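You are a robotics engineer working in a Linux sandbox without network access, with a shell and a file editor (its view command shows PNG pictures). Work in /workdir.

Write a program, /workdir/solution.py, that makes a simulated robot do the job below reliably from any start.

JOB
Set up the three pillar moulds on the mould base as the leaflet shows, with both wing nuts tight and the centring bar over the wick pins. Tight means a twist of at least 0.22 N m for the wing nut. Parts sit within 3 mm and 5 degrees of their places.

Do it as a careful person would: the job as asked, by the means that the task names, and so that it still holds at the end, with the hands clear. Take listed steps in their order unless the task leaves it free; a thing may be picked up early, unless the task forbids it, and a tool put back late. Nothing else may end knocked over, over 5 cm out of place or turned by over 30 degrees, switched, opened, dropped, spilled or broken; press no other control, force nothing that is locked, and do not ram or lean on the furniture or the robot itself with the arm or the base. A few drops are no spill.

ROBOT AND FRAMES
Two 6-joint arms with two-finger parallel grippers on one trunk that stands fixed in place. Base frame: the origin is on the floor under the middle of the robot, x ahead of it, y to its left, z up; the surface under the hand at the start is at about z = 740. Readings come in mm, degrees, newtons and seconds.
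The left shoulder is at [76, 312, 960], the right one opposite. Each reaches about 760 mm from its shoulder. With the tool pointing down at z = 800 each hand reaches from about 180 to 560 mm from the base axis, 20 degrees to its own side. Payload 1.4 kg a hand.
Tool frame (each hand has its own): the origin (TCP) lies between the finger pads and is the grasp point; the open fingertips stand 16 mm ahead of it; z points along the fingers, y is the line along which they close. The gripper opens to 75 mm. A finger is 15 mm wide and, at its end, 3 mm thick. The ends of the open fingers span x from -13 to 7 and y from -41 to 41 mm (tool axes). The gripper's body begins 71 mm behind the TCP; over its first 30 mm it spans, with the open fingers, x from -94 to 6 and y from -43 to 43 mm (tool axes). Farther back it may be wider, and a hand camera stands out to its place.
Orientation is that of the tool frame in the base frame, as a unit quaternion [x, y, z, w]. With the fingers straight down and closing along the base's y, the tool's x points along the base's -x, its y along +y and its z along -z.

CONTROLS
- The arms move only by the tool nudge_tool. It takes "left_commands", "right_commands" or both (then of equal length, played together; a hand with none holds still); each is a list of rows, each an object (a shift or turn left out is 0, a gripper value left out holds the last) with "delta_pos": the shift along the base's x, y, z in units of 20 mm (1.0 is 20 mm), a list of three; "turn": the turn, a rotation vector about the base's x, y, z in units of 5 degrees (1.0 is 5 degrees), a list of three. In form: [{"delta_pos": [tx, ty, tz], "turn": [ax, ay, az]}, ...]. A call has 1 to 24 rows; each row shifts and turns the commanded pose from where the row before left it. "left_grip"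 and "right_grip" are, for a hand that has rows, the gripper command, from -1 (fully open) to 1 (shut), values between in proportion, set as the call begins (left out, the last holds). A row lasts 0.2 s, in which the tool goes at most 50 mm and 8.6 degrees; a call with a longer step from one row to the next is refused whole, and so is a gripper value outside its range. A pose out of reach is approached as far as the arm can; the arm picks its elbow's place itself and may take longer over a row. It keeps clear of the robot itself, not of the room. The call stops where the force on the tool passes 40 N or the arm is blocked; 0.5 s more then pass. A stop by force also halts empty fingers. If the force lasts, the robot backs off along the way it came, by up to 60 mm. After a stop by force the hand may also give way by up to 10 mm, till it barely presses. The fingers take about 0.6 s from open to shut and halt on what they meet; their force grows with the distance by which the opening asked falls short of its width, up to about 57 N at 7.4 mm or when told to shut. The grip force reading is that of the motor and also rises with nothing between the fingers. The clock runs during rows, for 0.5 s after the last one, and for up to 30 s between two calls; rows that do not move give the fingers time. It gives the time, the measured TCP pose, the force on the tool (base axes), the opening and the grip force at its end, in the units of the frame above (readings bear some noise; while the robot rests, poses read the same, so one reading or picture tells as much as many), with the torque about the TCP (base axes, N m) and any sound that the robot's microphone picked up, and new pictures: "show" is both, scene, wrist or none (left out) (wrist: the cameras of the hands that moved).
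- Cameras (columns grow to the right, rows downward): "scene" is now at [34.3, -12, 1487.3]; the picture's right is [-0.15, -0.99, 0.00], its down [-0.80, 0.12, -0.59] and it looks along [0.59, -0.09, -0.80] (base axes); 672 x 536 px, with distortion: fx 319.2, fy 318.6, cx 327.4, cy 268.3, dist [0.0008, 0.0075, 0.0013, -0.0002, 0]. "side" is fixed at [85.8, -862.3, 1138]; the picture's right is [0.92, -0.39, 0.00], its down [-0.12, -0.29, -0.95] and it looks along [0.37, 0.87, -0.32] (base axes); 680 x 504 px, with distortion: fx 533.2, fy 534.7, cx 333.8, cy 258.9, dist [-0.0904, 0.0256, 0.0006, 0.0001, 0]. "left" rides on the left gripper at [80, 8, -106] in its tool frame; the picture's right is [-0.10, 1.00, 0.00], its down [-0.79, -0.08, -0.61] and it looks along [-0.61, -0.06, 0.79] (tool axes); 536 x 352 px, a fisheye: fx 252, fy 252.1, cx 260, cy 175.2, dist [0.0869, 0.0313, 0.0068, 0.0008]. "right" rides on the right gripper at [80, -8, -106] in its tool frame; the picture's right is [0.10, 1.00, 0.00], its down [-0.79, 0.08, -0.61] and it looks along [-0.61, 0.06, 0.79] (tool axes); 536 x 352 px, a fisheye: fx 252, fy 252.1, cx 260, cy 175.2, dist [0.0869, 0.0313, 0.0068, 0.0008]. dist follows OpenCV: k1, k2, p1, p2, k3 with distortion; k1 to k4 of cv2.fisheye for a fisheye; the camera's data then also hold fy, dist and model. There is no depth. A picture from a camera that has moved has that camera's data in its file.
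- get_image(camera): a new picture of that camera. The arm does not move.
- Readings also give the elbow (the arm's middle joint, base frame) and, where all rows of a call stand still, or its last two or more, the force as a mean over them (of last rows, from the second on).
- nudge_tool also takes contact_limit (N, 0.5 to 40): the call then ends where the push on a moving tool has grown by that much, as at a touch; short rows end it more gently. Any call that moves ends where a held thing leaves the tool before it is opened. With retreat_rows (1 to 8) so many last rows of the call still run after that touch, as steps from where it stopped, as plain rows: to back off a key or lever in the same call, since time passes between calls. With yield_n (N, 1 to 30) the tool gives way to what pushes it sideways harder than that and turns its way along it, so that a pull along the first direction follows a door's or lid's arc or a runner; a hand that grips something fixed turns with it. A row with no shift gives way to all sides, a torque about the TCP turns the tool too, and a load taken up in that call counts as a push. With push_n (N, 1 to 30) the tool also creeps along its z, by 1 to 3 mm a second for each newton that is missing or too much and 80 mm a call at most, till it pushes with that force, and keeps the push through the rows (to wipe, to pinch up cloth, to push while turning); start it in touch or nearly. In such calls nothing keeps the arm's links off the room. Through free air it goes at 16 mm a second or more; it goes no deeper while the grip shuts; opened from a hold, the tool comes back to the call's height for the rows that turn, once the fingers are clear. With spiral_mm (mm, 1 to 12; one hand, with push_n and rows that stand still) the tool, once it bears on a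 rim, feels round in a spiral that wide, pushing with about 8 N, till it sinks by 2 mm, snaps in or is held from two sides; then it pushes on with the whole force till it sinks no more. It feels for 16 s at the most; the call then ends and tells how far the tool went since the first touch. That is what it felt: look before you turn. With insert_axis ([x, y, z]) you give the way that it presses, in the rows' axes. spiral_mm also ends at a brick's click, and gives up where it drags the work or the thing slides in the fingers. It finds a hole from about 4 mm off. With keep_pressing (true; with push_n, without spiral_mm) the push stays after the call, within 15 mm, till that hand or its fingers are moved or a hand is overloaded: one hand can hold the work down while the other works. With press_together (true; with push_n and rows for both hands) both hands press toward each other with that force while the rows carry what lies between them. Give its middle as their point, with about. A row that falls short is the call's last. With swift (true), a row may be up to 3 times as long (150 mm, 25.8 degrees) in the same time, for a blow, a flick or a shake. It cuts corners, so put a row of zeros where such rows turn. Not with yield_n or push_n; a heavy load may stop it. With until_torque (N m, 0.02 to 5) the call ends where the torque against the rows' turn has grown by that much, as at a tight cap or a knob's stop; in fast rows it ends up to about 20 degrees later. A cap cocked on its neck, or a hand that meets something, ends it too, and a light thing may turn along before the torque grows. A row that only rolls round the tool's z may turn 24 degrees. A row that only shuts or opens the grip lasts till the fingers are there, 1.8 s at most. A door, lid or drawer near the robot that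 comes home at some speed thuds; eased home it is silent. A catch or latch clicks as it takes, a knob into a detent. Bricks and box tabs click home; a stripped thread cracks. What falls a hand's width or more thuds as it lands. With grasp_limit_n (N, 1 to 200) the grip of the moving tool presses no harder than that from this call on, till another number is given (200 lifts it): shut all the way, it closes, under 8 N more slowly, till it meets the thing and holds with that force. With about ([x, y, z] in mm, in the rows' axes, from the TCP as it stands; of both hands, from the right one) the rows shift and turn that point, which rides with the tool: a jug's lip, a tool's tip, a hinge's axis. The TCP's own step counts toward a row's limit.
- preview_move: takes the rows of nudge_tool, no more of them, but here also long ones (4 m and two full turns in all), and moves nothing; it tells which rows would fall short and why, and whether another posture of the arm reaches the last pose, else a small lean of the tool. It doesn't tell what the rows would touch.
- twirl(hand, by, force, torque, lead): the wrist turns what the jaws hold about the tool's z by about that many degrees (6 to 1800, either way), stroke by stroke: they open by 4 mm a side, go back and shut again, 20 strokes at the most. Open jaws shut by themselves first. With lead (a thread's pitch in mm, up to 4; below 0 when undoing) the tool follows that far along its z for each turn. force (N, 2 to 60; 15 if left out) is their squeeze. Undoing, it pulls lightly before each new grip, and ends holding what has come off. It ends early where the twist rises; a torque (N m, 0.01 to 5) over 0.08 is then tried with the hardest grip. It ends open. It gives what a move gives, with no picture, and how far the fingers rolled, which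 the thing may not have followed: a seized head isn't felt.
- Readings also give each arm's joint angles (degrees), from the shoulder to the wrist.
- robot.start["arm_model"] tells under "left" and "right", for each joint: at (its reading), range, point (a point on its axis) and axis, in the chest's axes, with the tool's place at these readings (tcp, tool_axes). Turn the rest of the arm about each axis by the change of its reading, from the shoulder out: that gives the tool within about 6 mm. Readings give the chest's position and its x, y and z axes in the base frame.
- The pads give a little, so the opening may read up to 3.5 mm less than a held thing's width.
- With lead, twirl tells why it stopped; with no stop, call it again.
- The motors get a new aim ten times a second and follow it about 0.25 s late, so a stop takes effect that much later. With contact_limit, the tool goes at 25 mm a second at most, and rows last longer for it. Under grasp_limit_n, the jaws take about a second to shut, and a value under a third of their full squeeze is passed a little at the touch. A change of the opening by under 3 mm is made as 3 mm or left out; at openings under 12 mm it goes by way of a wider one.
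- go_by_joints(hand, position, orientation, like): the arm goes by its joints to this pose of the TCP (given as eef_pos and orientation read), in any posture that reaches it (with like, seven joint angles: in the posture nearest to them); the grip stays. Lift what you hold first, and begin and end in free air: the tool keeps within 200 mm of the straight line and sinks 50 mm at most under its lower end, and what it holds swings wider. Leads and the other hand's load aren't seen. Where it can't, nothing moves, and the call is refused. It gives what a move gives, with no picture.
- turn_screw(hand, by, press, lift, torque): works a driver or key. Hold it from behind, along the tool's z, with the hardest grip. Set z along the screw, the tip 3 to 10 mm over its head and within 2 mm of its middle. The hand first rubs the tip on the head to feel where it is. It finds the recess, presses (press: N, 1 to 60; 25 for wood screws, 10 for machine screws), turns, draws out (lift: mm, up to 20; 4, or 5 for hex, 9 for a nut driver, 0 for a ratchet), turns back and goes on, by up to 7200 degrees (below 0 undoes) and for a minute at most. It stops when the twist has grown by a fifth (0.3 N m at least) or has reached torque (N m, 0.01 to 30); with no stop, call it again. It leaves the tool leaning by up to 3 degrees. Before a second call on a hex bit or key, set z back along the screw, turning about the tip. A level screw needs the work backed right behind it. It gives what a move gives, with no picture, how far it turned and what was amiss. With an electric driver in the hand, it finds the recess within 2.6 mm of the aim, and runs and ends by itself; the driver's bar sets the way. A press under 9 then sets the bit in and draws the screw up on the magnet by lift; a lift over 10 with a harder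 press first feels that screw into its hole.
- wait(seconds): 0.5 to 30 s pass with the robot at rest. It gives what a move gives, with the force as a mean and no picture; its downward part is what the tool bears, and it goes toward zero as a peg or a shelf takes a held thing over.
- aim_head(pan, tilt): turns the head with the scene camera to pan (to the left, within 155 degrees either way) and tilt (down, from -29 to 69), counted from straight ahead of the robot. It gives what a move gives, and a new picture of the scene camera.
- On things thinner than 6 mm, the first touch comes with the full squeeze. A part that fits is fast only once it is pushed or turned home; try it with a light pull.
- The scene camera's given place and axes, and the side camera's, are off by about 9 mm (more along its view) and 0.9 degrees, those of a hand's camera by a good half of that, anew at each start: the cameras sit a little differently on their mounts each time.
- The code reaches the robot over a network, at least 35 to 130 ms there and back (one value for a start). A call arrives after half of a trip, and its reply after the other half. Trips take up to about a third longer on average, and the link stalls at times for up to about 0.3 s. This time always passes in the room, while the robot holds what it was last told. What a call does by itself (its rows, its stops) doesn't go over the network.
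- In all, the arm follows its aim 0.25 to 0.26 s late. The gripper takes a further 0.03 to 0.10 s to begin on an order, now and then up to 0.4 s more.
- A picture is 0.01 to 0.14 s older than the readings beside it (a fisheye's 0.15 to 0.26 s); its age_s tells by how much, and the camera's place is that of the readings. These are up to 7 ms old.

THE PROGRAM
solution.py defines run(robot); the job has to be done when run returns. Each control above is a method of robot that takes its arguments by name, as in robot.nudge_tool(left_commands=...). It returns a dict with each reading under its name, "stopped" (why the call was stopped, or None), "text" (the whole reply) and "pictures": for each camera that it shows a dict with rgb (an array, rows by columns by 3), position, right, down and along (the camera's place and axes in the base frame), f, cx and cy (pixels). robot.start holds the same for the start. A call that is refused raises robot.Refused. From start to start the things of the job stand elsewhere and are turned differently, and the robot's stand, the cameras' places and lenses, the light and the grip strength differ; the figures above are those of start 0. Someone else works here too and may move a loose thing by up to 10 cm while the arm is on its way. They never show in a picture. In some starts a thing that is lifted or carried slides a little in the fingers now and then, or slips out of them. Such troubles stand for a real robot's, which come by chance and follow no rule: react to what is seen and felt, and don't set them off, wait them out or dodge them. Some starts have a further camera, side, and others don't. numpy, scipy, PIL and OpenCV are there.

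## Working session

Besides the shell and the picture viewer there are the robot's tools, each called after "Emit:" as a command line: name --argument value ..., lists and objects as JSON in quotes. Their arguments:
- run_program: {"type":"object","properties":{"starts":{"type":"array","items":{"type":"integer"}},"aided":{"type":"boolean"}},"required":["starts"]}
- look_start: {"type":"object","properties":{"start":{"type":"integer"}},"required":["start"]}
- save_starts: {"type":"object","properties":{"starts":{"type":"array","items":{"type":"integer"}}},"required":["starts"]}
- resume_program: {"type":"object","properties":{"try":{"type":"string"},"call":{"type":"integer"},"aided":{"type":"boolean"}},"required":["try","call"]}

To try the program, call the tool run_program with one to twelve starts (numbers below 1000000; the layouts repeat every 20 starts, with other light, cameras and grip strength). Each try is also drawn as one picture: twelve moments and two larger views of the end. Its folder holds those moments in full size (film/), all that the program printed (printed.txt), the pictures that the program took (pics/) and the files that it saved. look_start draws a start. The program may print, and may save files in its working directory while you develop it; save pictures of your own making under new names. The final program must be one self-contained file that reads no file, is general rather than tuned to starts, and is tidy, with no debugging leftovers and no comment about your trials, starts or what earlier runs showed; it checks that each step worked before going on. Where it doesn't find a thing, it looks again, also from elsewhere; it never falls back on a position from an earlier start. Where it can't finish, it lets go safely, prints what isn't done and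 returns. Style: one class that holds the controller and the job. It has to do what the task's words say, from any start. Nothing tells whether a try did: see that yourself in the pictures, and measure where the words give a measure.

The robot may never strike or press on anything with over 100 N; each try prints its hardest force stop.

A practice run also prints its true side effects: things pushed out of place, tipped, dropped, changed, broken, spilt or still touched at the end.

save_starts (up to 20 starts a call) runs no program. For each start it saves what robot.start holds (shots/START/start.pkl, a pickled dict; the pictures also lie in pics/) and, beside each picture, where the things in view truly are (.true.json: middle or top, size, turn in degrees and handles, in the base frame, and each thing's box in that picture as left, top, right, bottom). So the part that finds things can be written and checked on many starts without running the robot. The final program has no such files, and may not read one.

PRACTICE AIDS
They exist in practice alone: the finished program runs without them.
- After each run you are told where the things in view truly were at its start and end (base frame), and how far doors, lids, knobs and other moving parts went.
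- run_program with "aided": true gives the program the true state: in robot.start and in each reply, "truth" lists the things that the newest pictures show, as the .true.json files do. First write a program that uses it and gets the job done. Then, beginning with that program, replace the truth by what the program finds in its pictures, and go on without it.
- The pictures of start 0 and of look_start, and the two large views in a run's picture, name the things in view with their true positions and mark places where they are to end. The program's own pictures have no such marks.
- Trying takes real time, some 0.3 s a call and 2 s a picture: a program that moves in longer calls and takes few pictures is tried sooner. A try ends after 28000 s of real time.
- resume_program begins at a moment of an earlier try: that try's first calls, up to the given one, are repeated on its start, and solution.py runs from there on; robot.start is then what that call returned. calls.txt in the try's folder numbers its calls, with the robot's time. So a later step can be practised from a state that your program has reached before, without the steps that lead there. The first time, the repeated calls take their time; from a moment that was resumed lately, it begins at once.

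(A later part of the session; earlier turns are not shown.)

```bash
cd /workdir; cat src/ctl.py; cat src/kin.py
```

```text
from seek import *
#--
ERROR_SPREAD = np.array([[5, 5, 12, .8, .8, .8], [.7, .7, .7, 2.5, 2, 2.5], [.1, .04, .04, .25, .3, .3], [8, 8, 3, .5, .4, .1]])
PLAY = np.array([.1, 0, 0, 0, 0, .07])
FRICTION = np.array([.11, .3, .18, .22, .22, .19])
FOLDED = [-28, 123, 82, 90]
BACK, TALL = 45., BOARD + 80
FINGER = np.array([(6.5, 17.5, -36), (6.5, 7.05, -11), (6.5, 2.2, 16), (6.5, 0, 16), (-7.6, 0, 16), (-20.8, 0, 0), (-34.7, 0, -24)])
TIGHT = .45
Setback = RuntimeError


class Moulds:
    def __init__(self, robot):
        self.robot, self.now = robot, robot.start
        self.arms = self.left, self.right = [make_arm(robot.start, side) for side in ('left', 'right')]
        for arm in self.arms:
            arm.cast = colour_cast(robot.start['pictures'][arm.side])
            arm.view = make_view(robot.start['pictures'][arm.side], arm.cast)
            arm.given = inv(reading(self.now, arm.side)) @ arm.view.T
            arm.q = np.array(self.now[arm.side + '_joint angles'])[JOINTS]
            arm.play, arm.lead = np.zeros((2, 6))
            arm.opening, arm.held, arm.sights, arm.marks = 75., None, [], []
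            set_errors(arm, np.zeros((4, 6)))
        self.chance = np.random.default_rng(0)
        self.errors, self.floor, self.changed = np.zeros(60), TABLE, True
        self.base, self.plate, self.bar = make_base(), make_plate(), make_bar()
        self.boards = [make_board('seal board', ((80, 106), (-95, 95), (9, 31))),
                       make_board('clamp board', *[((x - 3.8, x + 3.8), (-106, 2), (9, 18)) for x in (-60.4, 60.4)])]
        self.seals, self.pins, self.tubes = ([make(size) for size in SIZES] for make in (make_seal, make_pin, make_tube))
        self.nuts = [make_nut(x) for x in (-POST, POST)]
        self.parts = [*self.seals, *self.pins, *self.tubes, self.plate, *self.nuts, self.bar]
        self.landmarks = [self.base, *self.boards]
        self.furniture = [make_leaflet(), make_tray()]
        self.shelf = make_thing('shelf', None, [block((-900, -60), (350, 1200), (0, 800))])
        self.trunk = make_thing('trunk', None, [block((-200, 150), (-500, 500), (800, 890))], T=frame())
        self.things = [*self.landmarks, *self.parts, *self.furniture, self.shelf, self.trunk]

    # Moving

    def call(self, name, **arguments):
        self.now = getattr(self.robot, name)(**arguments)
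        for arm in self.arms:
            q = np.array(self.now[arm.side + '_joint angles'])[JOINTS]
            arm.q, arm.play = q, np.clip(arm.play + arm.q - q, -PLAY, PLAY)
        return self.now['stopped']

    def pose(self, arm):
        """Where the tool truly is."""
        return carried(arm, arm.q, arm.play) @ inv(forward(arm, arm.q)) @ reading(self.now, arm.side)

    def steer(self, arm, postures, rest=2, **options):
        """Move the arm's aim through the postures; gives why it was stopped, if it was."""
        aims = [forward(arm, joints(arm, self.pose(arm)) + arm.lead)]
        for q in postures:
            aims += list(between(aims[-1], forward(arm, q), 49, 8.5))
        steps = [gap(B, A) for A, B in zip(aims, aims[1:])] + [np.zeros(6)] * rest
        arm.lead = np.zeros(6)
        for first in range(0, len(steps), 24):
            rows = [{'delta_pos': (d[:3] / 20).tolist(), 'turn': (d[3:] / 5).tolist()} for d in steps[first:first + 24]]
            stopped = self.call('nudge_tool', **{arm.side + '_commands': rows}, **options)
            if arm.held and self.now[arm.side + '_opening'] < max(arm.held.width - 3, 1):
                arm.held.part.T, arm.held = None, None
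                raise Setback('it slipped out of the fingers')
            if stopped:
                return stopped
        arm.lead = postures[-1] - joints(arm, self.pose(arm))

    def follow(self, arm, path, rest=2, touch=False, **options):
        """Lead the tool from where it is through the poses, allowing for the lag that friction gives each joint."""
        q = joints(arm, np.r_[[self.pose(arm)], path])
        lags = [np.clip(arm.lead, -FRICTION, FRICTION)]
        for step in np.diff(q, axis=0):
            lags.append(np.clip(lags[-1] + 3 * step, -FRICTION, FRICTION))
        stopped = self.steer(arm, (q + lags - lags[0] + arm.lead)[1:], rest, **options)
        if not touch:
            arm.lead = np.clip(arm.lead, -FRICTION, FRICTION)
            if stopped and not options:
                raise Setback(stopped)
        return stopped

    def bear(self, arm, T, point, force, shake=0., drift=0.):
        """Aim at a pose so that the arm pushes there with a force, circling sideways so that nothing jams."""
        q = joints(arm, T)
        start, end = joints(arm, self.pose(arm)) + arm.lead, q + drift + strain(arm, q, put(T, point), force)
        way = np.array([(start + end) / 2, end])
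        if shake:
            radius = np.array([.5, 1, 1, 1, 1, 1, 1, .8, .6, .3, 0])[:, None] * shake
            a = np.radians(np.arange(len(radius)) * 60)
            circle = joints(arm, frames(T[:3, 3] + radius * np.c_[np.cos(a), np.sin(a), 0 * a], T[:3, :3])) - q
            way = np.r_[way[:1], end + circle]
        return self.steer(arm, way, 1)

    def relax(self, arm):
        """Take the load off the arm where it stands."""
        self.bear(arm, self.pose(arm), np.zeros(3), np.zeros(3))

    def line(self, arm, T, step=8., **options):
        return self.follow(arm, between(self.pose(arm), T, step, step / 2), **options)

    def settle(self, arm, T, within=1., tries=4, point=(0, 0, 0)):
        """Go to a pose near by, and make up for the joints' softness till the tool's point is there."""
        for _ in range(tries):
            at = self.pose(arm)
            if np.linalg.norm((put(T, point) - put(at, point)) * [1, 1, .5]) < within and np.linalg.norm(gap(T, at)[3:]) < 1:
                break
            self.line(arm, T)

    def grip(self, arm, opening, force=200):
        arm.opening = float(round(opening))
        self.call('nudge_tool', **{arm.side + '_commands': [{}], arm.side + '_grip': 1 - arm.opening / 37.5}, grasp_limit_n=force)
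        return self.now[arm.side + '_opening']

    def clearance(self, arm, poses, opening=None, skip=None, touch=False, floor=TABLE):
        """The least distance of the hand, and of what it holds, from the things around, for each pose."""
        balls = hand_balls(arm.opening if opening is None else opening)
        if touch:
            balls = balls - np.outer(np.interp(balls[:, 2], [-15, 5], [0, 4]), [0, 0, 0, 1])
        if arm.held:
            skip = arm.held.part
            edges = put(arm.held.T, np.concatenate([s.edges[::5, :3] for s in skip.shape if s.sign > 0]))
            balls = np.r_[balls, np.insert(edges[::1 + len(edges) // 150], 3, 1, axis=1)]
        P = np.einsum('nij,mj->nmi', poses[:, :3, :3], balls[:, :3]) + poses[:, None, :3, 3]
        motor = [[*(arm.wrist + (arm.points[4] - arm.wrist) * k), 1] for k in (1, 1.7)]
        P = np.concatenate([P, (links(arm, inverse(arm, poses))[3] @ np.transpose(motor))[:, :3].swapaxes(1, 2)], 1)
        radius = np.r_[balls[:, 3], 40, 40]
        return np.minimum(self.least_gap(P, radius, skip), (P[..., 2] - radius).min(1) - np.maximum(floor, self.floor))

    def least_gap(self, P, radius, skip):
        """The least distance from the things for each row of balls."""
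        least = (P[..., 2] - TABLE - radius).min(1)
        middle = P.mean(1)
        size = np.linalg.norm(P - middle[:, None], axis=2).max(1)
        for thing in self.things:
            if thing.T is not None and thing is not skip:
                near = distance(thing, middle) < size + np.minimum(least, 60) + np.max(radius)
                if near.any():
                    least[near] = np.minimum(least[near], (distance(thing, P[near]) - radius).min(1))
        return least

    def raised(self, arm, T, rise):
        """The posture with the tool that much higher, drawn toward the shoulder as far as its reach needs."""
        inward = unit((arm.points[0] - T[:3, 3]) * [1, 1, 0])
        q = joints(arm, frames(T[:3, 3] + Z * rise + np.outer(np.arange(0, 200, 10), inward), T[:3, :3]))
        fine = np.flatnonzero(room(arm, q) > min(2, room(arm, joints(arm, T)) - .1))
        return q[fine[0]] if len(fine) else joints(arm, T)

    def travel(self, arm, T, margin=20.):
        """Go to a pose by the lowest way that keeps clear of the things."""
        best, ends = None, (self.pose(arm), T)
        for height in (0, 830, 870, 910, 950, 990, 1030, 1070):
            stations = [joints(arm, ends[0]), *(self.raised(arm, E, max(0, height - E[2, 3])) for E in ends), joints(arm, T)]
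            q = np.concatenate([np.linspace(a, b, 41) for a, b in zip(stations, stations[1:])])
            path = carried(arm, q)
            effort = np.maximum(np.linalg.norm(np.diff(path[:, :3, 3], axis=0), axis=1) / 38,
                                np.linalg.norm(turn_of(path[1:, :3, :3] @ path[:-1, :3, :3].swapaxes(1, 2)), axis=1) / 7)
            effort = np.r_[0, effort.cumsum()] + 1e-9 * np.arange(len(q))

            def sampled(n):
                return carried(arm, np.transpose([np.interp(np.linspace(0, effort[-1], n), effort, j) for j in q.T]))
            path = sampled(int(effort[-1] * 3) + 3)
            away = path[:, None, :3, 3] - path[[0, -1], :3, 3]
            free = self.clearance(arm, path, floor=np.where(np.linalg.norm(away[..., :2], axis=2).min(1) > 80, TALL - 15, TABLE))
            away = np.linalg.norm(away, axis=2) * .3
            spare = (free - np.minimum(margin, (free[[0, -1]] + away - 1).min(1))).min()
            if best is None or spare > best[0]:
                best = spare, sampled(int(effort[-1]) + 2)[1:]
            if spare >= 0:
                break
        return self.follow(arm, best[1], rest=3)

    def park(self, arm):
        self.travel(arm, carried(arm, np.array([0 if arm is self.left else -60, *FOLDED, 0.])))

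    def make_way(self, arm):
        """Get the other arm out of this one's way."""
        other = self.left if arm is self.right else self.right
        if abs(other.q[1:5] - FOLDED).max() > 10:
            self.park(other)
        return arm

    def nearest(self, point):
        return self.make_way(min(self.arms, key=lambda arm: np.linalg.norm(arm.points[0] - point)))

    def fold(self, arm):
        """Draw the hand in toward its shoulder, so that it swings clear of the furniture at the side."""
        self.follow(arm, carried(arm, np.linspace(arm.q, [arm.q[0], *FOLDED, arm.q[5]], 7)[1:]), rest=0)

    # Seeing

    def around(self, thing, T, skip=()):
        """The shapes and poses of the things that may hide a part of this one at T."""
        return [(t.shape, t.T) for t in self.things if t is not thing and t.T is not None and t.shape
                and all(t is not s for s in skip) and distance(t, T[None, :3, 3])[0] < (150 if thing.grasps else 240)]

    def refit(self, thing, views, reach, doubt, slack=.01, mates=()):
        """Find a thing near its pose; mates are things that are fixed to it."""
        others, mates = self.around(thing, thing.T, mates), [(t.shape, inv(thing.T) @ t.T) for t in mates]
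        T = slide(views, thing.shape, thing.T, reach, others, mates)
        return max((fit(views, thing.shape, start, doubt, others, prior=thing.T, slack=slack, mates=mates) for start in (T, thing.T)),
                   key=lambda f: f.score - .004 * ((gap(f.T, thing.T) / doubt) ** 2).sum())

    def blind(self, arm):
        """The part of the hand's picture that the hand itself may fill."""
        hand = np.zeros(arm.view.size[::-1], np.uint8)
        finger = np.r_[FINGER, [(-70, 0, -40), (6.5, 0, -71), (6.5, 32, -60)]] + Y * self.now[arm.side + '_opening'] / 2
        body = [(x, y, z) for x in (-94, 10) for y in (-75, 0, 75) for z in (-58, -110)]
        for points in (finger, finger * [1, -1, 1], body):
            cv2.fillConvexPoly(hand, cv2.convexHull(lens(arm.view, put(inv(arm.mount), points)).astype(np.int32)), 1)
        return cv2.dilate(hand, np.ones((9, 9)))

    def snap(self, arm):
        """A picture of the hand's camera, taken when the arm has stopped swinging."""
        for _ in range(20):
            before = reading(self.now, arm.side)
            self.call('wait', seconds=.5)
            if np.linalg.norm(gap(reading(self.now, arm.side), before)) < .6:
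                break
        v = make_view(self.robot.get_image(camera=arm.side)['pictures'][arm.side], arm.cast)
        v.T = self.pose(arm) @ arm.mount
        if arm.held:
            arm.held.part.T = self.pose(arm) @ arm.held.T
        dark = (v.smooth.max(2) < .55 * v.level) & (np.ptp(v.smooth, axis=2) < .12 * v.level)
        v.free = 1 - cv2.dilate(cv2.morphologyEx(self.blind(arm) & dark, cv2.MORPH_OPEN, np.ones((3, 3))), np.ones((7, 7)))
        return v

    def look(self, arm, at):
        """A picture of a place; the base or the board next to it shows where the hand is, better than the joints do."""
        arm.foot = arm.stand
        v = self.snap(arm)
        mark = min(self.landmarks, key=lambda t: distance(t, at[None])[0])
        mates = [p for p in [*self.seals, self.plate] if p.seated and mark is self.base]
        found = self.refit(mark, [v], 9, [2, 2, 2, .4, .4, .4], mates=mates)
        v.anchored = found.score > .45
        if v.anchored:
            arm.foot = mark.T @ inv(found.T) @ arm.foot
        v.T = self.pose(arm) @ arm.mount
        return v

    def vantages(self, arm, target, ranges, margin):
        """Tool poses that look at a point, the most upright first."""
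        azimuth = angle(Z, X, target - arm.points[0])
        side, tilt, roll, stand = spread((-75, -50, -25, 0, 25, 50, 75), (0, 15, 30, 45, 60), range(-135, 136, 45), ranges)
        R = pointing(azimuth + side, tilt, roll)
        poses = frames(target - R[:, :, 2] * stand[:, None], R)[np.argsort(tilt + abs(roll) + abs(side), kind='stable')]
        poses = poses[(room(arm, joints(arm, poses)) > 6) & (poses[:, :3, :3] @ arm.mount[:3, 3] @ Z > 20)]
        return poses[self.clearance(arm, poses) > margin]

    def outlooks(self, arm, middle, count):
        """High tool poses that together show all the table around a point from several sides."""
        poses = np.concatenate([self.vantages(arm, middle + 90 * d, (230, 290), 40) for d in ring(1, 0, n=4)])
        eyes = poses @ arm.mount
        x, y = spread(*[np.arange(-240, 241, 40)] * 2)
        ground = np.c_[x, y, 0 * x] + middle
        C = np.einsum('nmi,nij->nmj', ground - eyes[:, None, :3, 3], eyes[:, :3, :3])
        worth = sample(np.pad(1 - self.blind(arm)[1:-1, 1:-1], 1), lens(arm.view, C)) * np.minimum(
            350 * (eyes[:, 2, 3:] - TABLE) / (C * C).sum(2), 1)
        need, chosen = np.exp(-(x * x + y * y) / 300 ** 2), []
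        for _ in range(count):
            chosen.append((worth @ need).argmax())
            need *= 1 - .6 * worth[chosen[-1]]
            worth *= np.minimum(np.linalg.norm(eyes[:, :3, 3] - eyes[chosen[-1], :3, 3], axis=1, keepdims=True) / 120, 1)
        return poses[sorted(chosen, key=lambda i: joints(arm, poses[i])[5])]

    def adjust(self, guesses):
        """Fit the arms' errors and the landmarks' places to all sights of them and of the fingers."""
        def misses(x):
            places = x[48:].reshape(3, 4)
            for mark, guess, d in zip(self.landmarks, guesses, places):
                mark.T = moved(guess, np.r_[d[:3], 0, 0, d[3]])
            shared = places.mean(0) * [1, 1, 0, 0]
            out = [shared / 20, ((places - shared) / [10, 10, .3, 4]).ravel()]
            for arm, errors in zip(self.arms, x[:48].reshape(2, 4, 6)):
                set_errors(arm, errors)
                out.append((errors / ERROR_SPREAD).ravel())
                if arm.sights:
                    q, play, rest, seen, weight, known = map(np.array, zip(*[(s.q, s.play, s.rest, s.T, s.weight, s.mark.T) for s in arm.sights]))
                    out.append((weight @ gap(carried(arm, q, play) @ rest @ arm.mount @ seen, known)[..., None]).ravel())
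                out += [((lens(m.view, put(inv(arm.mount), m.P)) - m.uv) * m.normal).sum(1) * m.weight for m in arm.marks]
            return np.concatenate(out)
        self.errors = least_squares(misses, self.errors, loss='soft_l1', f_scale=2, max_nfev=7).x
        return misses(self.errors)

    def sight(self, arm, s, reach):
        """Note where a shot shows its landmark, and which way round the base fits it better."""
        v, shape = s.view, s.mark.shape
        v.T = carried(arm, s.q, s.play) @ s.rest @ arm.mount
        T = slide([v], shape, s.mark.T, reach, turns=(-4, 0, 4))
        starts = [slide([v], shape, frame((T - v.T)[:3, 3] * nearer) @ T, 9, turns=(-2, 0, 2)) for nearer in (-.06, -.03, .03)]

        def best(starts):
            return max((fit([v], shape, T, [20] * 3 + [5] * 3, reaches=(6, 5, 3, 2, 2)) for T in starts), key=lambda f: f.score)
        found, s.reversed = best([s.mark.T, T, *starts]), 0.
        if s.mark is self.base:
            other = best([found.T @ ROUND[12]])
            other.T, s.reversed = other.T @ ROUND[12], other.score - found.score
            found = other if s.reversed > 0 else found
        if found.score > .5 and found.seen > 500:
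            doubt = 4 * np.linalg.inv(found.info) + np.diag([.4, .4, .4, .12, .12, .15]) ** 2
            s.T, s.weight = inv(v.T) @ found.T, np.linalg.cholesky(np.linalg.inv(doubt)).T
            arm.sights.append(s)

    def mark_fingers(self, arm, v, opening, reach):
        """Where the view shows the edges of the fingers."""
        corners = FINGER + Y * (opening / 2 + .5)
        P, along = np.concatenate([
            [np.linspace(a, b, 2 * n + 1)[1::2], np.tile(unit(b - a), (n, 1))]
            for i, n in ((0, 14), (1, 10), (2, 3), (4, 9), (5, 10)) for a, b in (corners[i:i + 2], corners[i:i + 2] * [1, -1, 1])], 1)
        uv = lens(v, put(inv(arm.mount), P))
        normal = unit((lens(v, put(inv(arm.mount), P + along / 10)) - uv)[:, ::-1] * [1, -1])
        offset, weight = match(v, Bag(uv=uv, normal=normal, line=np.zeros(len(P), bool), channels=np.array([CHANNELS[None]])), reach)
        return Bag(view=v, P=P, uv=uv + normal * offset[:, None], normal=normal, weight=weight * 2 / reach)

    def round_trip(self, arm):
        """Tool poses that look at the base in postures as unlike each other as can be."""
        far = np.linalg.norm(self.base.T[:2, 3] - arm.points[0, :2]) > 600
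        poses = self.vantages(arm, self.base.T[:3, 3] + 40 * Z, (130, 170, 220) if far else (100, 130, 170), 40)
        q = joints(arm, poses) * [2, .5, .5, 1, 1.5, .6]
        chosen = [0]
        while len(chosen) < min(10, len(q)):
            chosen.append(np.linalg.norm(q[:, None] - q[chosen], axis=2).min(1).argmax())
        return poses[[0] + sorted(chosen[1:], key=lambda i: q[i, 5])]

    def calibrate(self):
        """Look at the boards and the base from many postures, and learn how the arms and cameras truly sit."""
        self.floor, guesses = TALL, [mark.T for mark in self.landmarks]
        rigid = [(thing, thing.T) for thing in (*self.furniture, *self.pins) if thing.T is not None]
        for arm, board in zip(self.arms, self.boards):
            shots = []
            for mark in board, self.base:
                for T in self.outlooks(arm, board.T[:3, 3], 5) if mark is board else self.round_trip(arm):
                    self.travel(arm, T, 35)
                    shots.append(Bag(view=self.snap(arm), mark=mark, q=arm.q, play=arm.play,
                                     rest=inv(forward(arm, arm.q)) @ reading(self.now, arm.side)))
                    self.sight(arm, shots[-1], 60 if len(arm.sights) < 2 else 36)
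                    self.adjust(guesses)
                    for thing, first in rigid:
                        thing.T = frame(self.errors[48:].reshape(3, 4)[:, :3].mean(0)) @ first
            arm.sights = []
            for shot in shots:
                self.sight(arm, shot, 12)
            fingers = make_view({**self.robot.start['pictures'][arm.side],
                                 'rgb': np.percentile([s.view.rgb for s in shots], 75, axis=0).astype(np.uint8)})
            for reach in (10, 6, 4, 2, 2):
                arm.marks = [self.mark_fingers(arm, fingers, 75, reach)]
                self.adjust(guesses)
            for shot in shots:
                del shot.view
            self.park(arm)
            if len(arm.sights) < 7:
                raise Setback(f'the {arm.side} camera does not make out the base and its board')
        if sum(s.reversed for arm in self.arms for s in arm.sights) > 0:
            self.base.T = self.base.T @ ROUND[12]
from vis import *
#--
JOINTS = [0, 1, 3, 4, 5, 6]
STIFFNESS = np.radians([80, 80, 80, 10, 10, 10]) * 1000
SAG = np.array([0, .03, .03, .3, .75, .5])


def reading(reply, side):
    return frame(reply[side + '_eef_pos'], Rotation.from_quat(reply[side + '_orientation']).as_matrix())


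def make_arm(start, side):
    model = start['arm_model'][side]
    chest = frame(start['chest position'], np.array(start['chest axes']).T)
    arm = Bag(side=side, at=np.array(model['at'])[JOINTS], limits=np.array(model['range'])[JOINTS],
              points=put(chest, model['point'])[JOINTS], axes=unit(model['axis'])[JOINTS] @ chest[:3, :3].T,
              home=chest @ frame(model['tcp'], Rotation.from_matrix(np.array(model['tool_axes']).T).as_matrix()))
    arm.wrist = arm.points[5] + arm.axes[5] * ((arm.points[4] - arm.points[5]) @ arm.axes[5])
    return arm


def links(arm, q):
    """How far each of the six links has moved from its place in the arm's model; q may be an array of postures."""
    q = np.asarray(q, float)
    out = np.zeros((6,) + q.shape[:-1] + (4, 4))
    out[..., 3, 3] = 1
    for i, (point, axis) in enumerate(zip(arm.points, arm.axes)):
        R = spin(axis, q[..., i] - arm.at[i])
        out[i, ..., :3, :3], out[i, ..., :3, 3] = R, point - R @ point
        if i:
            out[i] = out[i - 1] @ out[i]
    return out


def forward(arm, q):
    return links(arm, q)[5] @ arm.home


def inverse(arm, T):
    """The elbow-up joint angles for one or many tool poses; the elbow is straight where the arm is too short."""
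    up, pitch, _, _, swing, roll = arm.axes
    foot, shoulder, elbow, forearm = arm.points[:4]

    def apply(R, v):
        return (R @ v[..., None])[..., 0]
    G = T @ inv(arm.home)
    wrist = G[..., :3, :3] @ arm.wrist + G[..., :3, 3] - foot
    outward = np.cross(up, pitch) * np.sign(np.cross(up, pitch) @ (arm.wrist - foot))
    q1 = angle(up, outward, wrist)
    R = spin(up, -q1) @ G[..., :3, :3]
    lean = angle(pitch, roll, R @ roll)
    R = spin(pitch, -lean) @ R
    q5 = angle(swing, roll, R @ roll)
    q6 = angle(roll, swing, spin(swing, -q5) @ R @ swing)
    span = apply(spin(up, -q1), wrist) + foot - spin(pitch, lean) @ (arm.wrist - forearm) - shoulder
    upper, lower = elbow - shoulder, forearm - elbow
    a, b = np.linalg.norm(upper), np.linalg.norm(lower)
    cos = ((span * span).sum(-1) - a * a - b * b) / (2 * a * b)
    bend = angle(pitch, upper, lower)
    q3 = np.sign(bend) * np.degrees(np.arccos(np.clip(cos, -1, 1))) - bend
    q2 = angle(pitch, upper + spin(pitch, q3) @ lower, span)
    middle = arm.limits.mean(1)
    return middle + wrap(arm.at + np.stack([q1, q2, q3, lean - q2 - q3, q5, q6], -1) - middle)


def gravity(arm, q):
    """The torque (N m) of the arm's own weight at each joint."""
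    L = links(arm, q)
    p = arm.points
    masses = [(1, .6, (p[1] + p[2]) / 2), (1, .7, p[2]), (2, .5, (p[2] + p[3]) / 2), (2, .4, p[3]), (3, .4, p[4]),
              (4, .4, p[5]), (5, .7, put(arm.home, [-35, 0, -85]))]
    torque = np.zeros(np.shape(q))
    for i in range(1, 6):
        lever = sum(kg * (L[k] @ [*at, 1] - L[i] @ [*p[i], 1]) for k, kg, at in masses if k >= i)[..., :3]
        torque[..., i] = (cross(lever, -.0098 * Z) * (L[i][..., :3, :3] @ arm.axes[i])).sum(-1)
    return torque


def strain(arm, q, point, force):
    """How far the joints' aims must lie beyond the joints for the arm to push on a point with a force."""
    L = links(arm, q)
    levers = point - np.einsum('nij,nj->ni', L[:, :3], np.c_[arm.points, np.ones(6)])
    return (np.cross(levers, force) * np.einsum('nij,nj->ni', L[:, :3, :3], arm.axes)).sum(1) / STIFFNESS


def set_errors(arm, errors):
    """Take on the errors of the camera's mount, the joints' zeros, their sag and the arm's foot."""
    mount, arm.offset, sag, foot = errors
    arm.mount = arm.given @ frame(mount[:3], turn(mount[3:]))
    arm.sag = SAG + sag
    arm.foot = arm.stand = frame(arm.points[0] + foot[:3], turn(foot[3:] - .9 * Y)) @ frame(-arm.points[0])


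def carried(arm, q, play=0):
    """Where the tool truly is at these joint readings."""
    return arm.foot @ forward(arm, q + play + arm.offset + arm.sag * gravity(arm, q))


def joints(arm, T):
    """The joint readings at which the tool truly is at these poses."""
    q = inverse(arm, inv(arm.foot) @ T)
    return q - arm.offset - arm.sag * gravity(arm, q)


def between(A, B, step=30., degrees=6.):
    """Poses on the straight way from A to B, without A."""
    d = gap(B, A)
    n = int(max(np.linalg.norm(d[:3]) / step, np.linalg.norm(d[3:]) / degrees)) + 1
    return np.array([moved(A, d * (i + 1) / n) for i in range(n)])


def pointing(azimuth, tilt=0., roll=0.):
    """Tool axes that point down, leaning toward the azimuth by tilt and rolled about the tool's own z."""
    return spin(Z, azimuth) @ spin(Y, 180 - np.asarray(tilt, float)) @ spin(Z, roll)


def room(arm, q):
    """How many degrees the postures keep from the joints' limits and from a stretched elbow."""
    limits = arm.limits + [[0, 0], [0, 0], [26, -18], [0, 0], [15, -15], [0, 0]]
    return np.minimum(q - limits[:, 0], limits[:, 1] - q).min(-1)


@lru_cache
def hand_balls(opening):
    """Balls (x, y, z, radius) in the tool frame that fill the hand, the more amply the farther from its tips."""
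    balls = []
    for z in (14.5, 11, 7, 2, -4, -11, -19, -28, -38, -48):
        r = np.interp(z, [-48, -36, -11, 16], [12.5, 9, 3.8, 1.4])
        back = np.interp(z, [-45, -38, -24, 0, 16], [-97, -70, -42, -21, -7.6])
        for x in np.linspace(back + r, 6.5 - r, int((6.5 - back) / max(1.8 * r, 4)) + 1):
            balls += [(x, side * (opening / 2 + r), z, r) for side in (-1, 1)]
    balls += [(x, y, -60, 15) for x in (-82, -58, -33, -8) for y in (-32, -11, 11, 32)]
    balls += [(x, y, -84, 15) for x in (-82, -45, -8) for y in (-30, 0, 30)]
    balls += [(-44, 0, z, 32) for z in (-110, -140, -170)] + [(85, 0, -117, 26), (50, 0, -120, 14), (15, 0, -120, 16)]
    balls = np.array(balls, float)
    balls[:, 3] += .03 * (14.5 - balls[:, 2])
    return balls


def distance(thing, P):
    """Signed distance of points from a thing's blocks (middle, half sizes, whether round about z)."""
    Q = (P - thing.T[:3, 3]) @ (thing.T[:3, :3] @ thing.slope)
    least = np.full(Q.shape[:-1], 1e3)
    for block in thing.blocks:
        d = abs(Q - block[:3])
        if block[6]:
            d[..., 0], d[..., 1] = np.hypot(d[..., 0], d[..., 1]), -1e3
        d -= block[3:6]
        least = np.minimum(least, np.linalg.norm(np.maximum(d, 0), axis=-1) + np.minimum(d.max(-1), 0))
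    return least
```

```bash
cd /workdir; cat src/find.py; cat src/shapes.py; cat src/seek.py
```

```text
from ctl import *
#--
    # Finding

    def level_under(self, P):
        """The height of the table, board, base or seated plate under the points."""
        z = np.full(len(P), TABLE)
        for mark in self.landmarks + [self.plate] * bool(self.plate.seated):
            if mark.T is not None:
                Q = put(inv(mark.T), P)
                for b in mark.blocks[mark.blocks[:, 6] == 0]:
                    z[(abs(Q[:, :2] - b[:2]) < b[3:5]).all(1)] = (mark.T[2, 3] if mark.grasps else TABLE) + b[2] + b[5]
        return z

    def laid(self, part, T):
        """The nearest pose in which the part rests flat, and whether it then lies wholly on one level."""
        if part.kind == 'pin' and abs(T[2, 2]) > .8:
            return frame([*T[:2, 3], BOARD + 2], T[:3, :3]), True
        if part.kind == 'tube' and T[2, 2] < -.7:
            T = T @ part.same[-1]
        lean = min(part.leans, key=lambda a: abs(np.degrees(np.arccos(T[2, 2])) - a))
        way = np.cross(Z, T[:3, 2]) if lean else T[:3, 0]
        if lean and part.kind == 'nut':
            way = T[:3, 0] * np.sign(T[:3, 0] @ way)
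        flat = frame(R=spin(Z, angle(Z, X, way))) @ resting(part, lean)
        flat = frame((middle_of(part, T) - middle_of(part, flat)) * [1, 1, 0]) @ flat
        levels = self.level_under(put(flat, np.concatenate([s.edges[:, :3] for s in part.shape])))
        return frame(Z * levels.max()) @ flat, np.ptp(levels) < 1

    def tumble(self, part, middle, views):
        """Find how a nut lies, by trying all ways against the spans of its silhouettes."""
        ways, sightings = unit(ring(1, 0, n=16))[:, :2].T, []
        for v in views:
            _, labels, _, centres = cv2.connectedComponentsWithStats((v.channels[..., 4] > 120 * BRASSY).astype(np.uint8))
            scale = v.f[0] / np.linalg.norm(v.T[:3, 3] - middle)
            near = np.linalg.norm(centres - pixel(v, middle), axis=1) < 20 * scale
            uv = np.argwhere(np.isin(labels, 1 + np.flatnonzero(near[1:])))[:, ::-1]
            if len(uv) > 60 * scale ** 2:
                sightings.append((v, (uv @ ways).max(0) + .5))
        if len(sightings) < 2:
            return Bag(T=frame(middle), score=0., seen=0.)
        across = [np.eye(3) - np.outer(*[ray(v, ways @ span / 8)] * 2) for v, span in sightings]
        middle = np.linalg.solve(sum(across) + np.eye(3) / 1e3, sum(a @ v.T[:3, 3] for a, (v, _) in zip(across, sightings)) + middle / 1e3)
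        R = Rotation.random(4000, random_state=1).as_matrix()
        points = np.concatenate([s.points[::1 + len(s.points) // 20] for s in part.shape])
        centre = points[(points @ R[:, 0].T).argmax(0)].mean(0)
        points = (points - centre) @ R.swapaxes(1, 2) + middle
        misses = [(pixel(v, points) @ ways).max(1) - span for v, span in sightings]
        cost = sum(((m - m @ ways.T @ ways / 8) ** 2).mean(1) for m in misses)
        return max((fit(views, part.shape, frame(middle, R[i]) @ frame(-centre), [3, 3, 3, 15, 15, 15], reaches=(4, 3, 3, 2, 2), slack=.5)
                    for i in np.argsort(cost)[:8]), key=lambda f: f.score)

    def candidate(self, thing, T, views):
        """Fit a thing whose footprint has been seen at T."""
        if thing.kind == 'nut':
            return self.tumble(thing, T[:3, 3] + (BOARD + 4) * Z, views)
        T = frame(TABLE * Z) @ T
        if not thing.grasps:
            f = fit(views, thing.shape, slide(views, thing.shape, T, 12), [20, 20, 10, 1, 1, 4], reaches=(6, 5, 3, 2, 2), prior=T)
            f.T = frame(at_height(views[0], pixel(views[0], f.T[:3, 3]), TABLE), spin(Z, angle(Z, X, f.T[:3, 0])))
            return f
        T[2, 3] += self.level_under(middle_of(thing, T)[None])[0] - TABLE + 9 * (thing.kind == 'plate')
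        starts = [T, T @ ROUND[12]] if thing.kind == 'plate' else [T]
        others = self.around(thing, T)
        return max((fit(views, thing.shape, slide(views, thing.shape, S, 12, others, turns=(-8, 0, 8), level=True), [4, 4, 4, 6, 6, 6],
                        others, (4, 3, 3, 2, 2), slack=.7) for S in starts), key=lambda f: f.score)

    def search(self, things, views, zone):
        """Find things of one kind in a zone of the table, by their footprints first and then by their edges."""
        found, first = [], things[0]
        for known in self.things:
            if known.T is not None and known.kind != 'board' and first.grasps:
                zone = zone & (distance(known, np.insert(GROUND, 2, BOARD + 10, axis=2)) > 0)
        for k, (_, height, tint, _) in enumerate(first.looks):
            field = chart(views, TABLE + 4 + height, tint)
            for thing in things[:1] if first.kind in ('nut', 'pin') else things:
                lean, _, _, yaws = thing.looks[k]
                rest = resting(thing, lean) if thing.footprint is None else frame()
                footprint = put(rest, corners(thing))[:, :2] if thing.footprint is None else np.array(thing.footprint, float)
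                for likeness, T in matches(field, footprint, yaws, zone, len(things) + 5):
                    f = self.candidate(thing, T @ rest, views)
                    f.worth = f.score * min(1, f.seen / 60) + .15 * min(likeness, 1.4)
                    found += [(f, t) for t in things if t.name == thing.name or t.kind == 'pin']
        for f, thing in sorted(found, key=lambda pair: -pair[0].worth):
            taken = any(t.T is not None and distance(t, middle_of(thing, f.T)[None])[0] < (0 if t.kind == 'board' else 4)
                        for t in self.things if t.kind != 'board' or t.kind != thing.kind)
            phantom = any(np.linalg.norm(f.T[:3, 3] - p) < 12 for p in thing.phantoms)
            if thing.T is None and f.worth > thing.sure and not taken and not phantom:
                thing.T = f.T

    def find_bench(self):
        """Find the base, the boards and what stands behind them with the head's camera."""
        x, y = np.moveaxis(GROUND, 2, 0)
        for pan, tilt in (-8, 58), (-25, 52), (12, 52), (-8, 45):
            self.call('aim_head', pan=pan, tilt=tilt)
            picture = self.now['pictures']['scene']
            views = [make_view(picture, colour_cast(picture))]
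            if self.base.T is None:
                self.search([self.base], views, x < 700)
            if self.base.T is not None:
                ahead, left = self.base.T[:2, 3]
                for thing, zone in zip(self.boards + self.furniture, (y > left + 100, y < left - 100, x > ahead + 90, x > ahead + 90)):
                    if thing.T is None:
                        self.search([thing], views, zone)
            if all(t.T is not None for t in self.landmarks + self.furniture):
                break
        if any(t.T is None for t in self.landmarks):
            raise Setback('the base and the boards are not all in sight')
        self.shelf.T = frame(self.boards[0].T[:3, 3])
        self.rack_pins()

    def rack_pins(self):
        for pin, y in zip(self.pins, (-69.5, 0, 69.5)):
            if not pin.seated:
                pin.T = self.boards[0].T @ frame([91.5, y, 11])

    def miss_moved(self, views, skip=None):
        """Forget the loose parts that the views should show and do not."""
        for part in self.parts:
            if part.T is not None and not part.seated and part is not skip:
                found = fit(views, part.shape, part.T, [4, 4, 3, 8, 8, 8], self.around(part, part.T), (6, 4, 3, 2, 2), slack=1)
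                if found.seen > 200 and found.score < .25:
                    part.T, self.changed = None, True

    def survey(self, afresh):
        """Look over the table from above and find the loose parts; afresh, from new sides and trusting nothing."""
        self.floor, views = TALL, []
        middles = [mark.T[:3, 3] + afresh * self.chance.uniform(-70, 70, 3) * [1, 1, 0] for mark in self.boards + [self.base] * afresh]
        for part in self.parts:
            if afresh and not part.seated:
                part.T = None
        self.rack_pins()
        for middle in middles:
            arm = self.nearest(middle)
            for T in self.outlooks(arm, middle, 5):
                self.travel(arm, T, 35)
                views.append(self.look(arm, middle))
        leaflet = self.furniture[0]
        if leaflet.T is not None:
            T = slide(views, leaflet.shape, leaflet.T, 24, turns=(-4, -2, 0, 2, 4), level=True)
            found = fit(views, leaflet.shape, T, [9, 9, .3, .2, .2, 3], reaches=(6, 4, 3, 2), slack=2)
            leaflet.T = found.T if found.score > .5 else leaflet.T
        self.miss_moved(views)
        zone = np.min([np.linalg.norm(GROUND - middle[:2], axis=2) for middle in middles], 0) < 350
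        for kind in ('plate', 'seal', 'nut', 'tube', 'bar', 'pin'):
            lost = [p for p in self.parts if p.kind == kind and p.T is None]
            if lost:
                self.search(lost, views, zone)
        self.floor, self.changed = TABLE, False

    def locate(self, part):
        """Make sure that the part's place is known, and that of the others after a change."""
        for again in range(4):
            if part.T is None or self.changed:
                self.survey(again > 0)
            if part.T is None:
                part.phantoms = []
        if part.T is None:
            raise LookupError(f'the {part.name} is nowhere to be seen')

    def two_views(self, middle, skip=None):
        """Close views of a point from two sides."""
        arm = self.nearest(middle)
        poses = self.vantages(arm, middle, (80, 110, 140), 20)
        if not len(poses):
            raise Setback('it lies out of reach')
        eyes = (poses @ arm.mount)[:, :3, 3]
        sights = unit(eyes - middle)
        cost = np.interp(self.least_gap(np.linspace(eyes, middle + 0 * eyes, 30, axis=1)[:, :-3], 0, skip), [0, 20], [2, 0])
        cost += np.arange(len(poses)) / len(poses) + np.linalg.norm(eyes - middle, axis=1) / 200 + self.chance.uniform(0, .2, len(poses))
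        views = []
        for i in cost.argmin(), (cost + 5 * np.maximum(sights @ sights[cost.argmin()], .6)).argmin():
            self.travel(arm, poses[i])
            views.append(self.look(arm, middle))
        return views

    def inspect(self, part):
        """Look at a loose part from two sides and find how it lies."""
        first, middle = part.T, middle_of(part, part.T)
        views = self.two_views(middle, part)
        fits = [self.tumble(part, middle, views)] if part.kind == 'nut' else []
        for part.T in self.laid(part, first)[0], first:
            fits.append(self.refit(part, views, 12, [6, 6, 3, 8, 8, 8], .5))
        found = max(fits, key=lambda f: f.score)
        T, even = self.laid(part, found.T)
        flat = fit(views, part.shape, T, [4, 4, .5, .4, .4, 6], self.around(part, T), (5, 4, 3, 2, 2), slack=.7)
        part.T = flat.T if flat.score > found.score - (.15 if even else .02) else found.T
        self.miss_moved(views, part)
        if max(flat.score, found.score) < .35:
            part.T, part.phantoms = None, [*part.phantoms, first[:3, 3]]
        if part.T is None or self.changed:
            raise Setback('things are not where they were')
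from kin import *
#--
TABLE, BOARD = 740., 749.
SIZES = {'large': (60, 28.5), 'medium': (0, 24.5), 'small': (-60, 20.5)}
HOLES = np.array([x * X for x, _ in SIZES.values()])
POST, DECK, FLOOR, SHOULDER, STUD = 106., 20., 18.5, 101.8, 116.
SEAL_FLOOR, PIN_FOOT, PITCH = 22.5, 5., 1.25
ROUND = frames(np.zeros(3), spin(Z, np.arange(0, 360, 15)))
PIN_TIP = [rod(2, -22, 0, pitch=1.5)]


def block(xs, ys, zs):
    return [np.mean(xs), np.mean(ys), np.mean(zs), np.ptp(xs) / 2, np.ptp(ys) / 2, np.ptp(zs) / 2, 0]


def drum(r, z0, z1, x=0.):
    return [x, 0, (z0 + z1) / 2, r, r, (z1 - z0) / 2, 1]


def make_thing(kind, shape, blocks, **more):
    return Bag(**{'kind': kind, 'name': kind, 'slope': np.eye(3), 'shape': shape, 'blocks': np.array(blocks, float), 'T': None,
                  'grasps': [], 'seated': False, 'failures': 0, 'phantoms': [], 'pinches': [], 'flat': False, 'footprint': None, 'sure': .6, 'push': 4, 'shake': 3, 'leans': [0], 'give': [1.2, .3, 1.2, .7, 1.5, .7], **more})


def grasp(at, tilt, width, yaw=0., pad=(-2, 0, 5), cost=0.):
    """A way to hold a part: the pads' point lies at a point of the part, the tool leans about its closing line."""
    R = pointing(yaw, tilt)
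    return Bag(T=frame(at - R @ pad, R), pad=np.array(pad, float), width=width, gape=16, touch=False, rough=False, cost=cost + ((tilt - 8) / 25) ** 2)


def tip_grasp(at, tilt, width, yaw=0., cost=0., middle=False):
    """A grasp with the very tips, whose lowest corner comes down to the point's height."""
    x = np.interp(tilt, [-40, 0, 40], [-7, -2.5, 3] if middle else [-6.5, -1, 5.5])
    lift = max((6.5 - x) * np.sin(np.radians(tilt)), (-7.6 - x) * np.sin(np.radians(tilt)))
    return grasp(at + Z * lift, tilt, width, yaw, (x, 0, 16), cost)


def corners(part):
    return np.concatenate([s.points for s in part.shape if s.sign > 0])


def middle_of(part, T):
    return put(T, Z * np.ptp(corners(part)[:, 2]) / 2)


def resting(part, lean):
    """The pose of a part that rests on the origin, leaning by so much about its x."""
    T = frame(R=turn(X * lean))
    points = put(T, corners(part))
    return frame(-np.r_[(points.min(0) + points.max(0))[:2] / 2, points[:, 2].min()]) @ T


def screwed(axis, degrees):
    """The motions of a nut that is screwed down by these angles on an upright stud through a point."""
    degrees = np.asarray(degrees, float)
    R = spin(Z, -degrees)
    return frames(axis - R @ axis - np.multiply.outer(degrees / 360 * PITCH, Z), R)


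def make_base():
    shape = [box((-120, 120), (-41.8, 41.8), (0, DECK))]
    blocks = [block((-120, 120), (-42, 42), (0, DECK))]
    for x, r in SIZES.values():
        shape += [rod(r + 1.1, 16.75, DECK, x, sign=-1, style=None), rod(r + 1.1, 18.74, 18.75, x, sign=0, style='line'),
                  rod(2.3, 6, 16.75, x, sign=-1, style='top')]
    for x in (-POST, POST):
        shape += [rod(8.75, DECK, SHOULDER, x), rod(3.8, SHOULDER, 113.5, x)]
        blocks += [drum(9, DECK, SHOULDER, x), drum(4, SHOULDER, STUD, x)]
    return make_thing('base', shape, blocks, looks=[(0, 14, 'grey', range(0, 180, 4))])


def make_board(name, *ledges):
    sides = [((-130, 130), (-110, 110), (0, 9)), *ledges]
    return make_thing('board', [box(*s, pitch=6) for s in sides], [block(*s) for s in sides], name=name,
                      looks=[(0, 5, 'wood', range(-15, 16, 3))])


def make_leaflet():
    sheet = solid([(x + t, y, z) for x, z in ((0, 0), (147, 258)) for t in (0, 2) for y in (-210, 210)], pitch=8, style='limb')
    return make_thing('leaflet', [sheet], [block((-6, 200), (-215, 215), (-10, 305))], slope=turn(29.7 * Y), footprint=[(x, y) for x in (0, 60) for y in (-212, 212)],
                      looks=[(0, -4, 'grey', range(-24, 25, 3))])


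def make_tray():
    return make_thing('tray', [box((-152, 152), (-104, 104), (0, 48), pitch=8)], [block((-160, 160), (-112, 112), (0, 58))],
                      footprint=ring(1, 0)[:, :2] * [130, 90], looks=[(0, 30, 'red', [0])], sure=.45)


def make_seal(size):
    x, r = SIZES[size]
    shape = [rod(r, 0, 13, tint='red'), rod(2.4, 0, 4, sign=-1, style=None), rod(r - 3.2, 4, 13, sign=-1, style=None)]
    grasps = [tip_grasp(np.array([0, side * (r - 1.6), 6.]), tilt, 3, middle=True) for side in (-1, 1) for tilt in (-24, -12, 0, 12, 24, 36, 46)]
    return make_thing('seal', shape, [drum(r, 0, 13)], name=size + ' seal', home=frame([x, 0, FLOOR]), same=ROUND,
                      pinches=[([(0, 0, 6)] * 2, Y, 2 * r)], grasps=grasps, rise=7, mouth=1.5, force=20, give=[2.5, .4, 1.2, 2, 2, .5], looks=[(0, 13, 'red', [0])])


def make_pin(size):
    shape = [rod(2, 0, 126)]
    grasps = [grasp(Z * z, tilt, 4, cost=(z - 70) / 8) for tilt in range(6, 67, 10) for z in (70, 85, 100)]
    grasps += [grasp(Z * 120, tilt, 4, pad=(-2, 0, 10), cost=20) for tilt in range(0, 61, 15)]
    lying = frame(R=turn(Y * 90))
    for tilt in (-45, -33, -22, 0):
        g = tip_grasp(put(lying, Z * 85) - 2 * Z, tilt, 4, 180, cost=16)
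        g.T, g.touch = inv(lying) @ g.T, True
        grasps.append(g)
    return make_thing('pin', shape, [drum(2, 0, 126)], name=size + ' wick pin', home=frame([SIZES[size][0], 0, PIN_FOOT]),
                      pinches=[([Z * 30, Z * 96], Y, 4)], flat=True, same=np.r_[ROUND, ROUND @ frame(Z * 126, turn(X * 180))], grasps=grasps, rise=31, mouth=17.5, force=200, push=22, leans=[0, 90],
                      looks=[(90, 2, 'grey', range(0, 180, 3))])


def make_tube(size):
    x, r = SIZES[size]
    shape = [rod(r - 4, 0, 80, style='limb'), rod(r - 5.5, 0, 80, sign=-1)]
    same = np.r_[ROUND, ROUND @ frame(Z * 80, turn(X * 180))]
    return make_thing('tube', shape, [drum(r - 4, 0, 77)], name=size + ' tube', home=frame([x, 0, SEAL_FLOOR]), same=same,
                      pinches=[([Z * 8, Z * 72], Y, 2 * r - 8)], grasps=[grasp(Z * 67, tilt, 2 * r - 8) for tilt in range(-48, 85, 12)], rise=122, mouth=9, force=15, shake=5, leans=[0, 90],
                      looks=[(0, 84, 'shade', [0]), (90, r - 6, 'grey', range(0, 180, 10)), (50, 35, 'grey', range(0, 360, 20))])


def make_plate():
    shape = [box((-118, 118), (-28, 28), (0, 6))]
    shape += [rod(r - 6.5, 0, 6, x, sign=-1) for x, r in SIZES.values()]
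    shape += [rod(4.5, 0, 6, x, sign=-1) for x in (-POST, POST)]
    grasps = [tip_grasp(np.array([x, 0, -4.]), tilt, 56, yaw, cost=12 + (x / 25) ** 2)
              for x in (-25, 0, 25) for tilt in (-15, 0, 15, 30) for yaw in (0, 180)]
    grasps += [tip_grasp(np.array([27.85, 0, 0]), tilt, 23, yaw, middle=True) for tilt in (-12, 0, 12, 24) for yaw in (90, 270)]
    return make_thing('plate', shape, [block((-118, 118), (-28, 28), (0, 6))], name='clamp plate',
                      home=frame(Z * SHOULDER), same=np.array([np.eye(4), frame(Z * 6, turn(X * 180))]), pinches=[([(-100, 0, 3), (100, 0, 3)], Y, 56)], flat=True, grasps=grasps, rise=42, mouth=14, force=40, shake=5,
                      looks=[(0, 18, 'blue', range(0, 180, 3))])


def make_bar():
    shape = [box((-76, 76), (-8, 8), (0, 12), pitch=2)]
    for x, _ in SIZES.values():
        shape += [rod(2.4, 9.4, 12, x, r1=4.5, sign=-1, style='top'), rod(2.4, 0, 9.4, x, sign=-1, style=None)]
    grasps = [tip_grasp(np.array([x, 0, 2.5]), tilt, 16, cost=(x / 40) ** 2) for x in (-30, 0, 30) for tilt in (-15, 0, 15, 30, 42)]
    return make_thing('bar', shape, [block((-76, 76), (-8, 8), (0, 12))], name='centring bar',
                      home=frame(Z * (SHOULDER + 6)), same=ROUND[::12], pinches=[([(-68, 0, 6), (68, 0, 6)], Y, 16)], grasps=grasps, rise=36, force=200, give=[1.5, .3, 1.2, .7, 5, .7],
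                      looks=[(0, z, 'wood', range(0, 180, 3)) for z in (10, 24)])


def make_nut(x):
    wing = [(7.5, 0), (14.8, 5.1), (19.7, 12), (19.1, 18.8), (13, 20), (8, 17.5), (5.4, 9.6)]
    shape = [solid(np.r_[ring(7.5, 0, n=24), ring(6.1, 10, n=24)], tint='brass', pitch=1.5)]
    shape += [solid([(side * a, y, z) for a, z in wing for y in (-1.4, 1.4)], tint='brass', pitch=1.5) for side in (-1, 1)]
    grasps = [tip_grasp(Z * 7., tilt, 39, 90) for tilt in (-12, 0, 15, 27, 38, 48)]
    grasps += [tip_grasp(Z * 3., tilt, 14, cost=8, middle=True) for tilt in (0, 15, 27, 38)]
    for side in (-1, 1):
        rest = frame(R=turn(X * 116 * side))
        for tilt in (-35, -30, -15, 0, 15, 30, 42, 47):
            g = tip_grasp(put(rest, Z * 15) - 3 * Z, tilt, 39, 90)
            g.T, g.touch, g.cost = inv(rest) @ g.T, True, g.cost / 3
            grasps.append(g)
    return make_thing('nut', shape, [drum(7.5, 0, 10), block((-19.7, 19.7), (-1.5, 1.5), (3, 20))],
                      name='wing nut', home=frame([x, 0, STUD]), same=ROUND[::12], pinches=[([Z * 13, Z * 16], X, 39), ([Z * 8] * 2, Z, 19), ([Z * 4] * 2, Y, 14)], flat=True, grasps=grasps, rise=12, mouth=1, force=25, tight=False, leans=[0, 116],
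                      footprint=ring(12, 0)[:, :2], sure=.35, looks=[(0, 8, 'gold', [0])])
from shapes import *
#--
CELL = 2.
GROUND = np.dstack(np.meshgrid(np.arange(150, 900, CELL), np.arange(-820, 640, CELL)))


def colour_cast(pic):
    """The camera's colour cast, judged by the table top, which is the greenest wide thing in sight."""
    v = make_view(pic)
    uv = pixel(v, np.insert(GROUND[::5, ::5].reshape(-1, 2), 2, TABLE, axis=1))
    colours = sample(cv2.blur(v.rgb.astype(np.float32), (5, 5)), uv[((uv > 3) & (uv < v.size - 4)).all(1)])
    colours = colours[(colours.max(1) > 70) & (colours.max(1) < 245)]
    colours /= colours.sum(1, keepdims=True)
    order = np.argsort(colours[:, 1] - colours[:, 0])
    return np.median(colours[order[len(order) * 7 // 10:]], 0) / [.322, .347, .331]


def chart(views, z, tint):
    """The views laid on the level z and merged into one map of a tint and of the edges' direction."""
    P = np.insert(GROUND, 2, z, axis=2)
    total, weights = 0, .05
    for v in views:
        uv = pixel(v, P)
        sight = v.T[:3, 3] - P
        weight = sample(np.pad(v.free[2:-2, 2:-2], 2), uv) * np.clip(400 * sight[..., 2] / (sight * sight).sum(2), 0, 1) ** 2
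        total = total + np.dstack([sample(tint_map(v, tint).clip(0, 1), uv), grain(sample(v.channels[..., :3], uv))]) * weight[..., None]
        weights = weights + weight[..., None]
    field = (total / weights).astype(np.float32)
    if tint in ('red', 'gold'):
        field[..., 1:] *= np.minimum(2 * cv2.dilate(field[..., 0], np.ones((9, 9))), 1)[..., None]
    return field


def matches(field, footprint, yaws, zone, count):
    """The places in a zone, with their turns, at which a footprint fits a chart best."""
    half = int(np.linalg.norm(footprint, axis=1).max() / CELL) + 8
    scores = []
    for yaw in yaws:
        mask = np.zeros((2 * half + 1,) * 2, np.uint8)
        corners = (footprint @ spin(Z, yaw)[:2, :2].T / CELL + half) * 16
        cv2.fillConvexPoly(mask, cv2.convexHull(corners.astype(np.int32)), 255, cv2.LINE_AA, 4)
        band = cv2.dilate(mask, cv2.getStructuringElement(cv2.MORPH_ELLIPSE, (13, 13))) - mask
        edges = grain(cv2.GaussianBlur(mask / 4., (0, 0), .8))
        kernel = np.dstack([mask / mask.sum() - .7 * band / band.sum(), edges * 2 / np.linalg.norm(edges, axis=2).sum()])
        scores.append(sum(cv2.filter2D(field[..., i], -1, kernel[..., i], borderType=cv2.BORDER_CONSTANT) for i in range(3)))
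    best, turns = np.max(scores, 0), np.argmax(scores, 0)
    peaks = np.argwhere(zone & (best > .25) & (best == cv2.dilate(best, np.ones((11, 11)))))
    peaks = peaks[np.argsort(-best[tuple(peaks.T)])[:count]]
    return [(best[i, j], frame([*GROUND[i, j], 0], spin(Z, yaws[turns[i, j]]))) for i, j in peaks]
```

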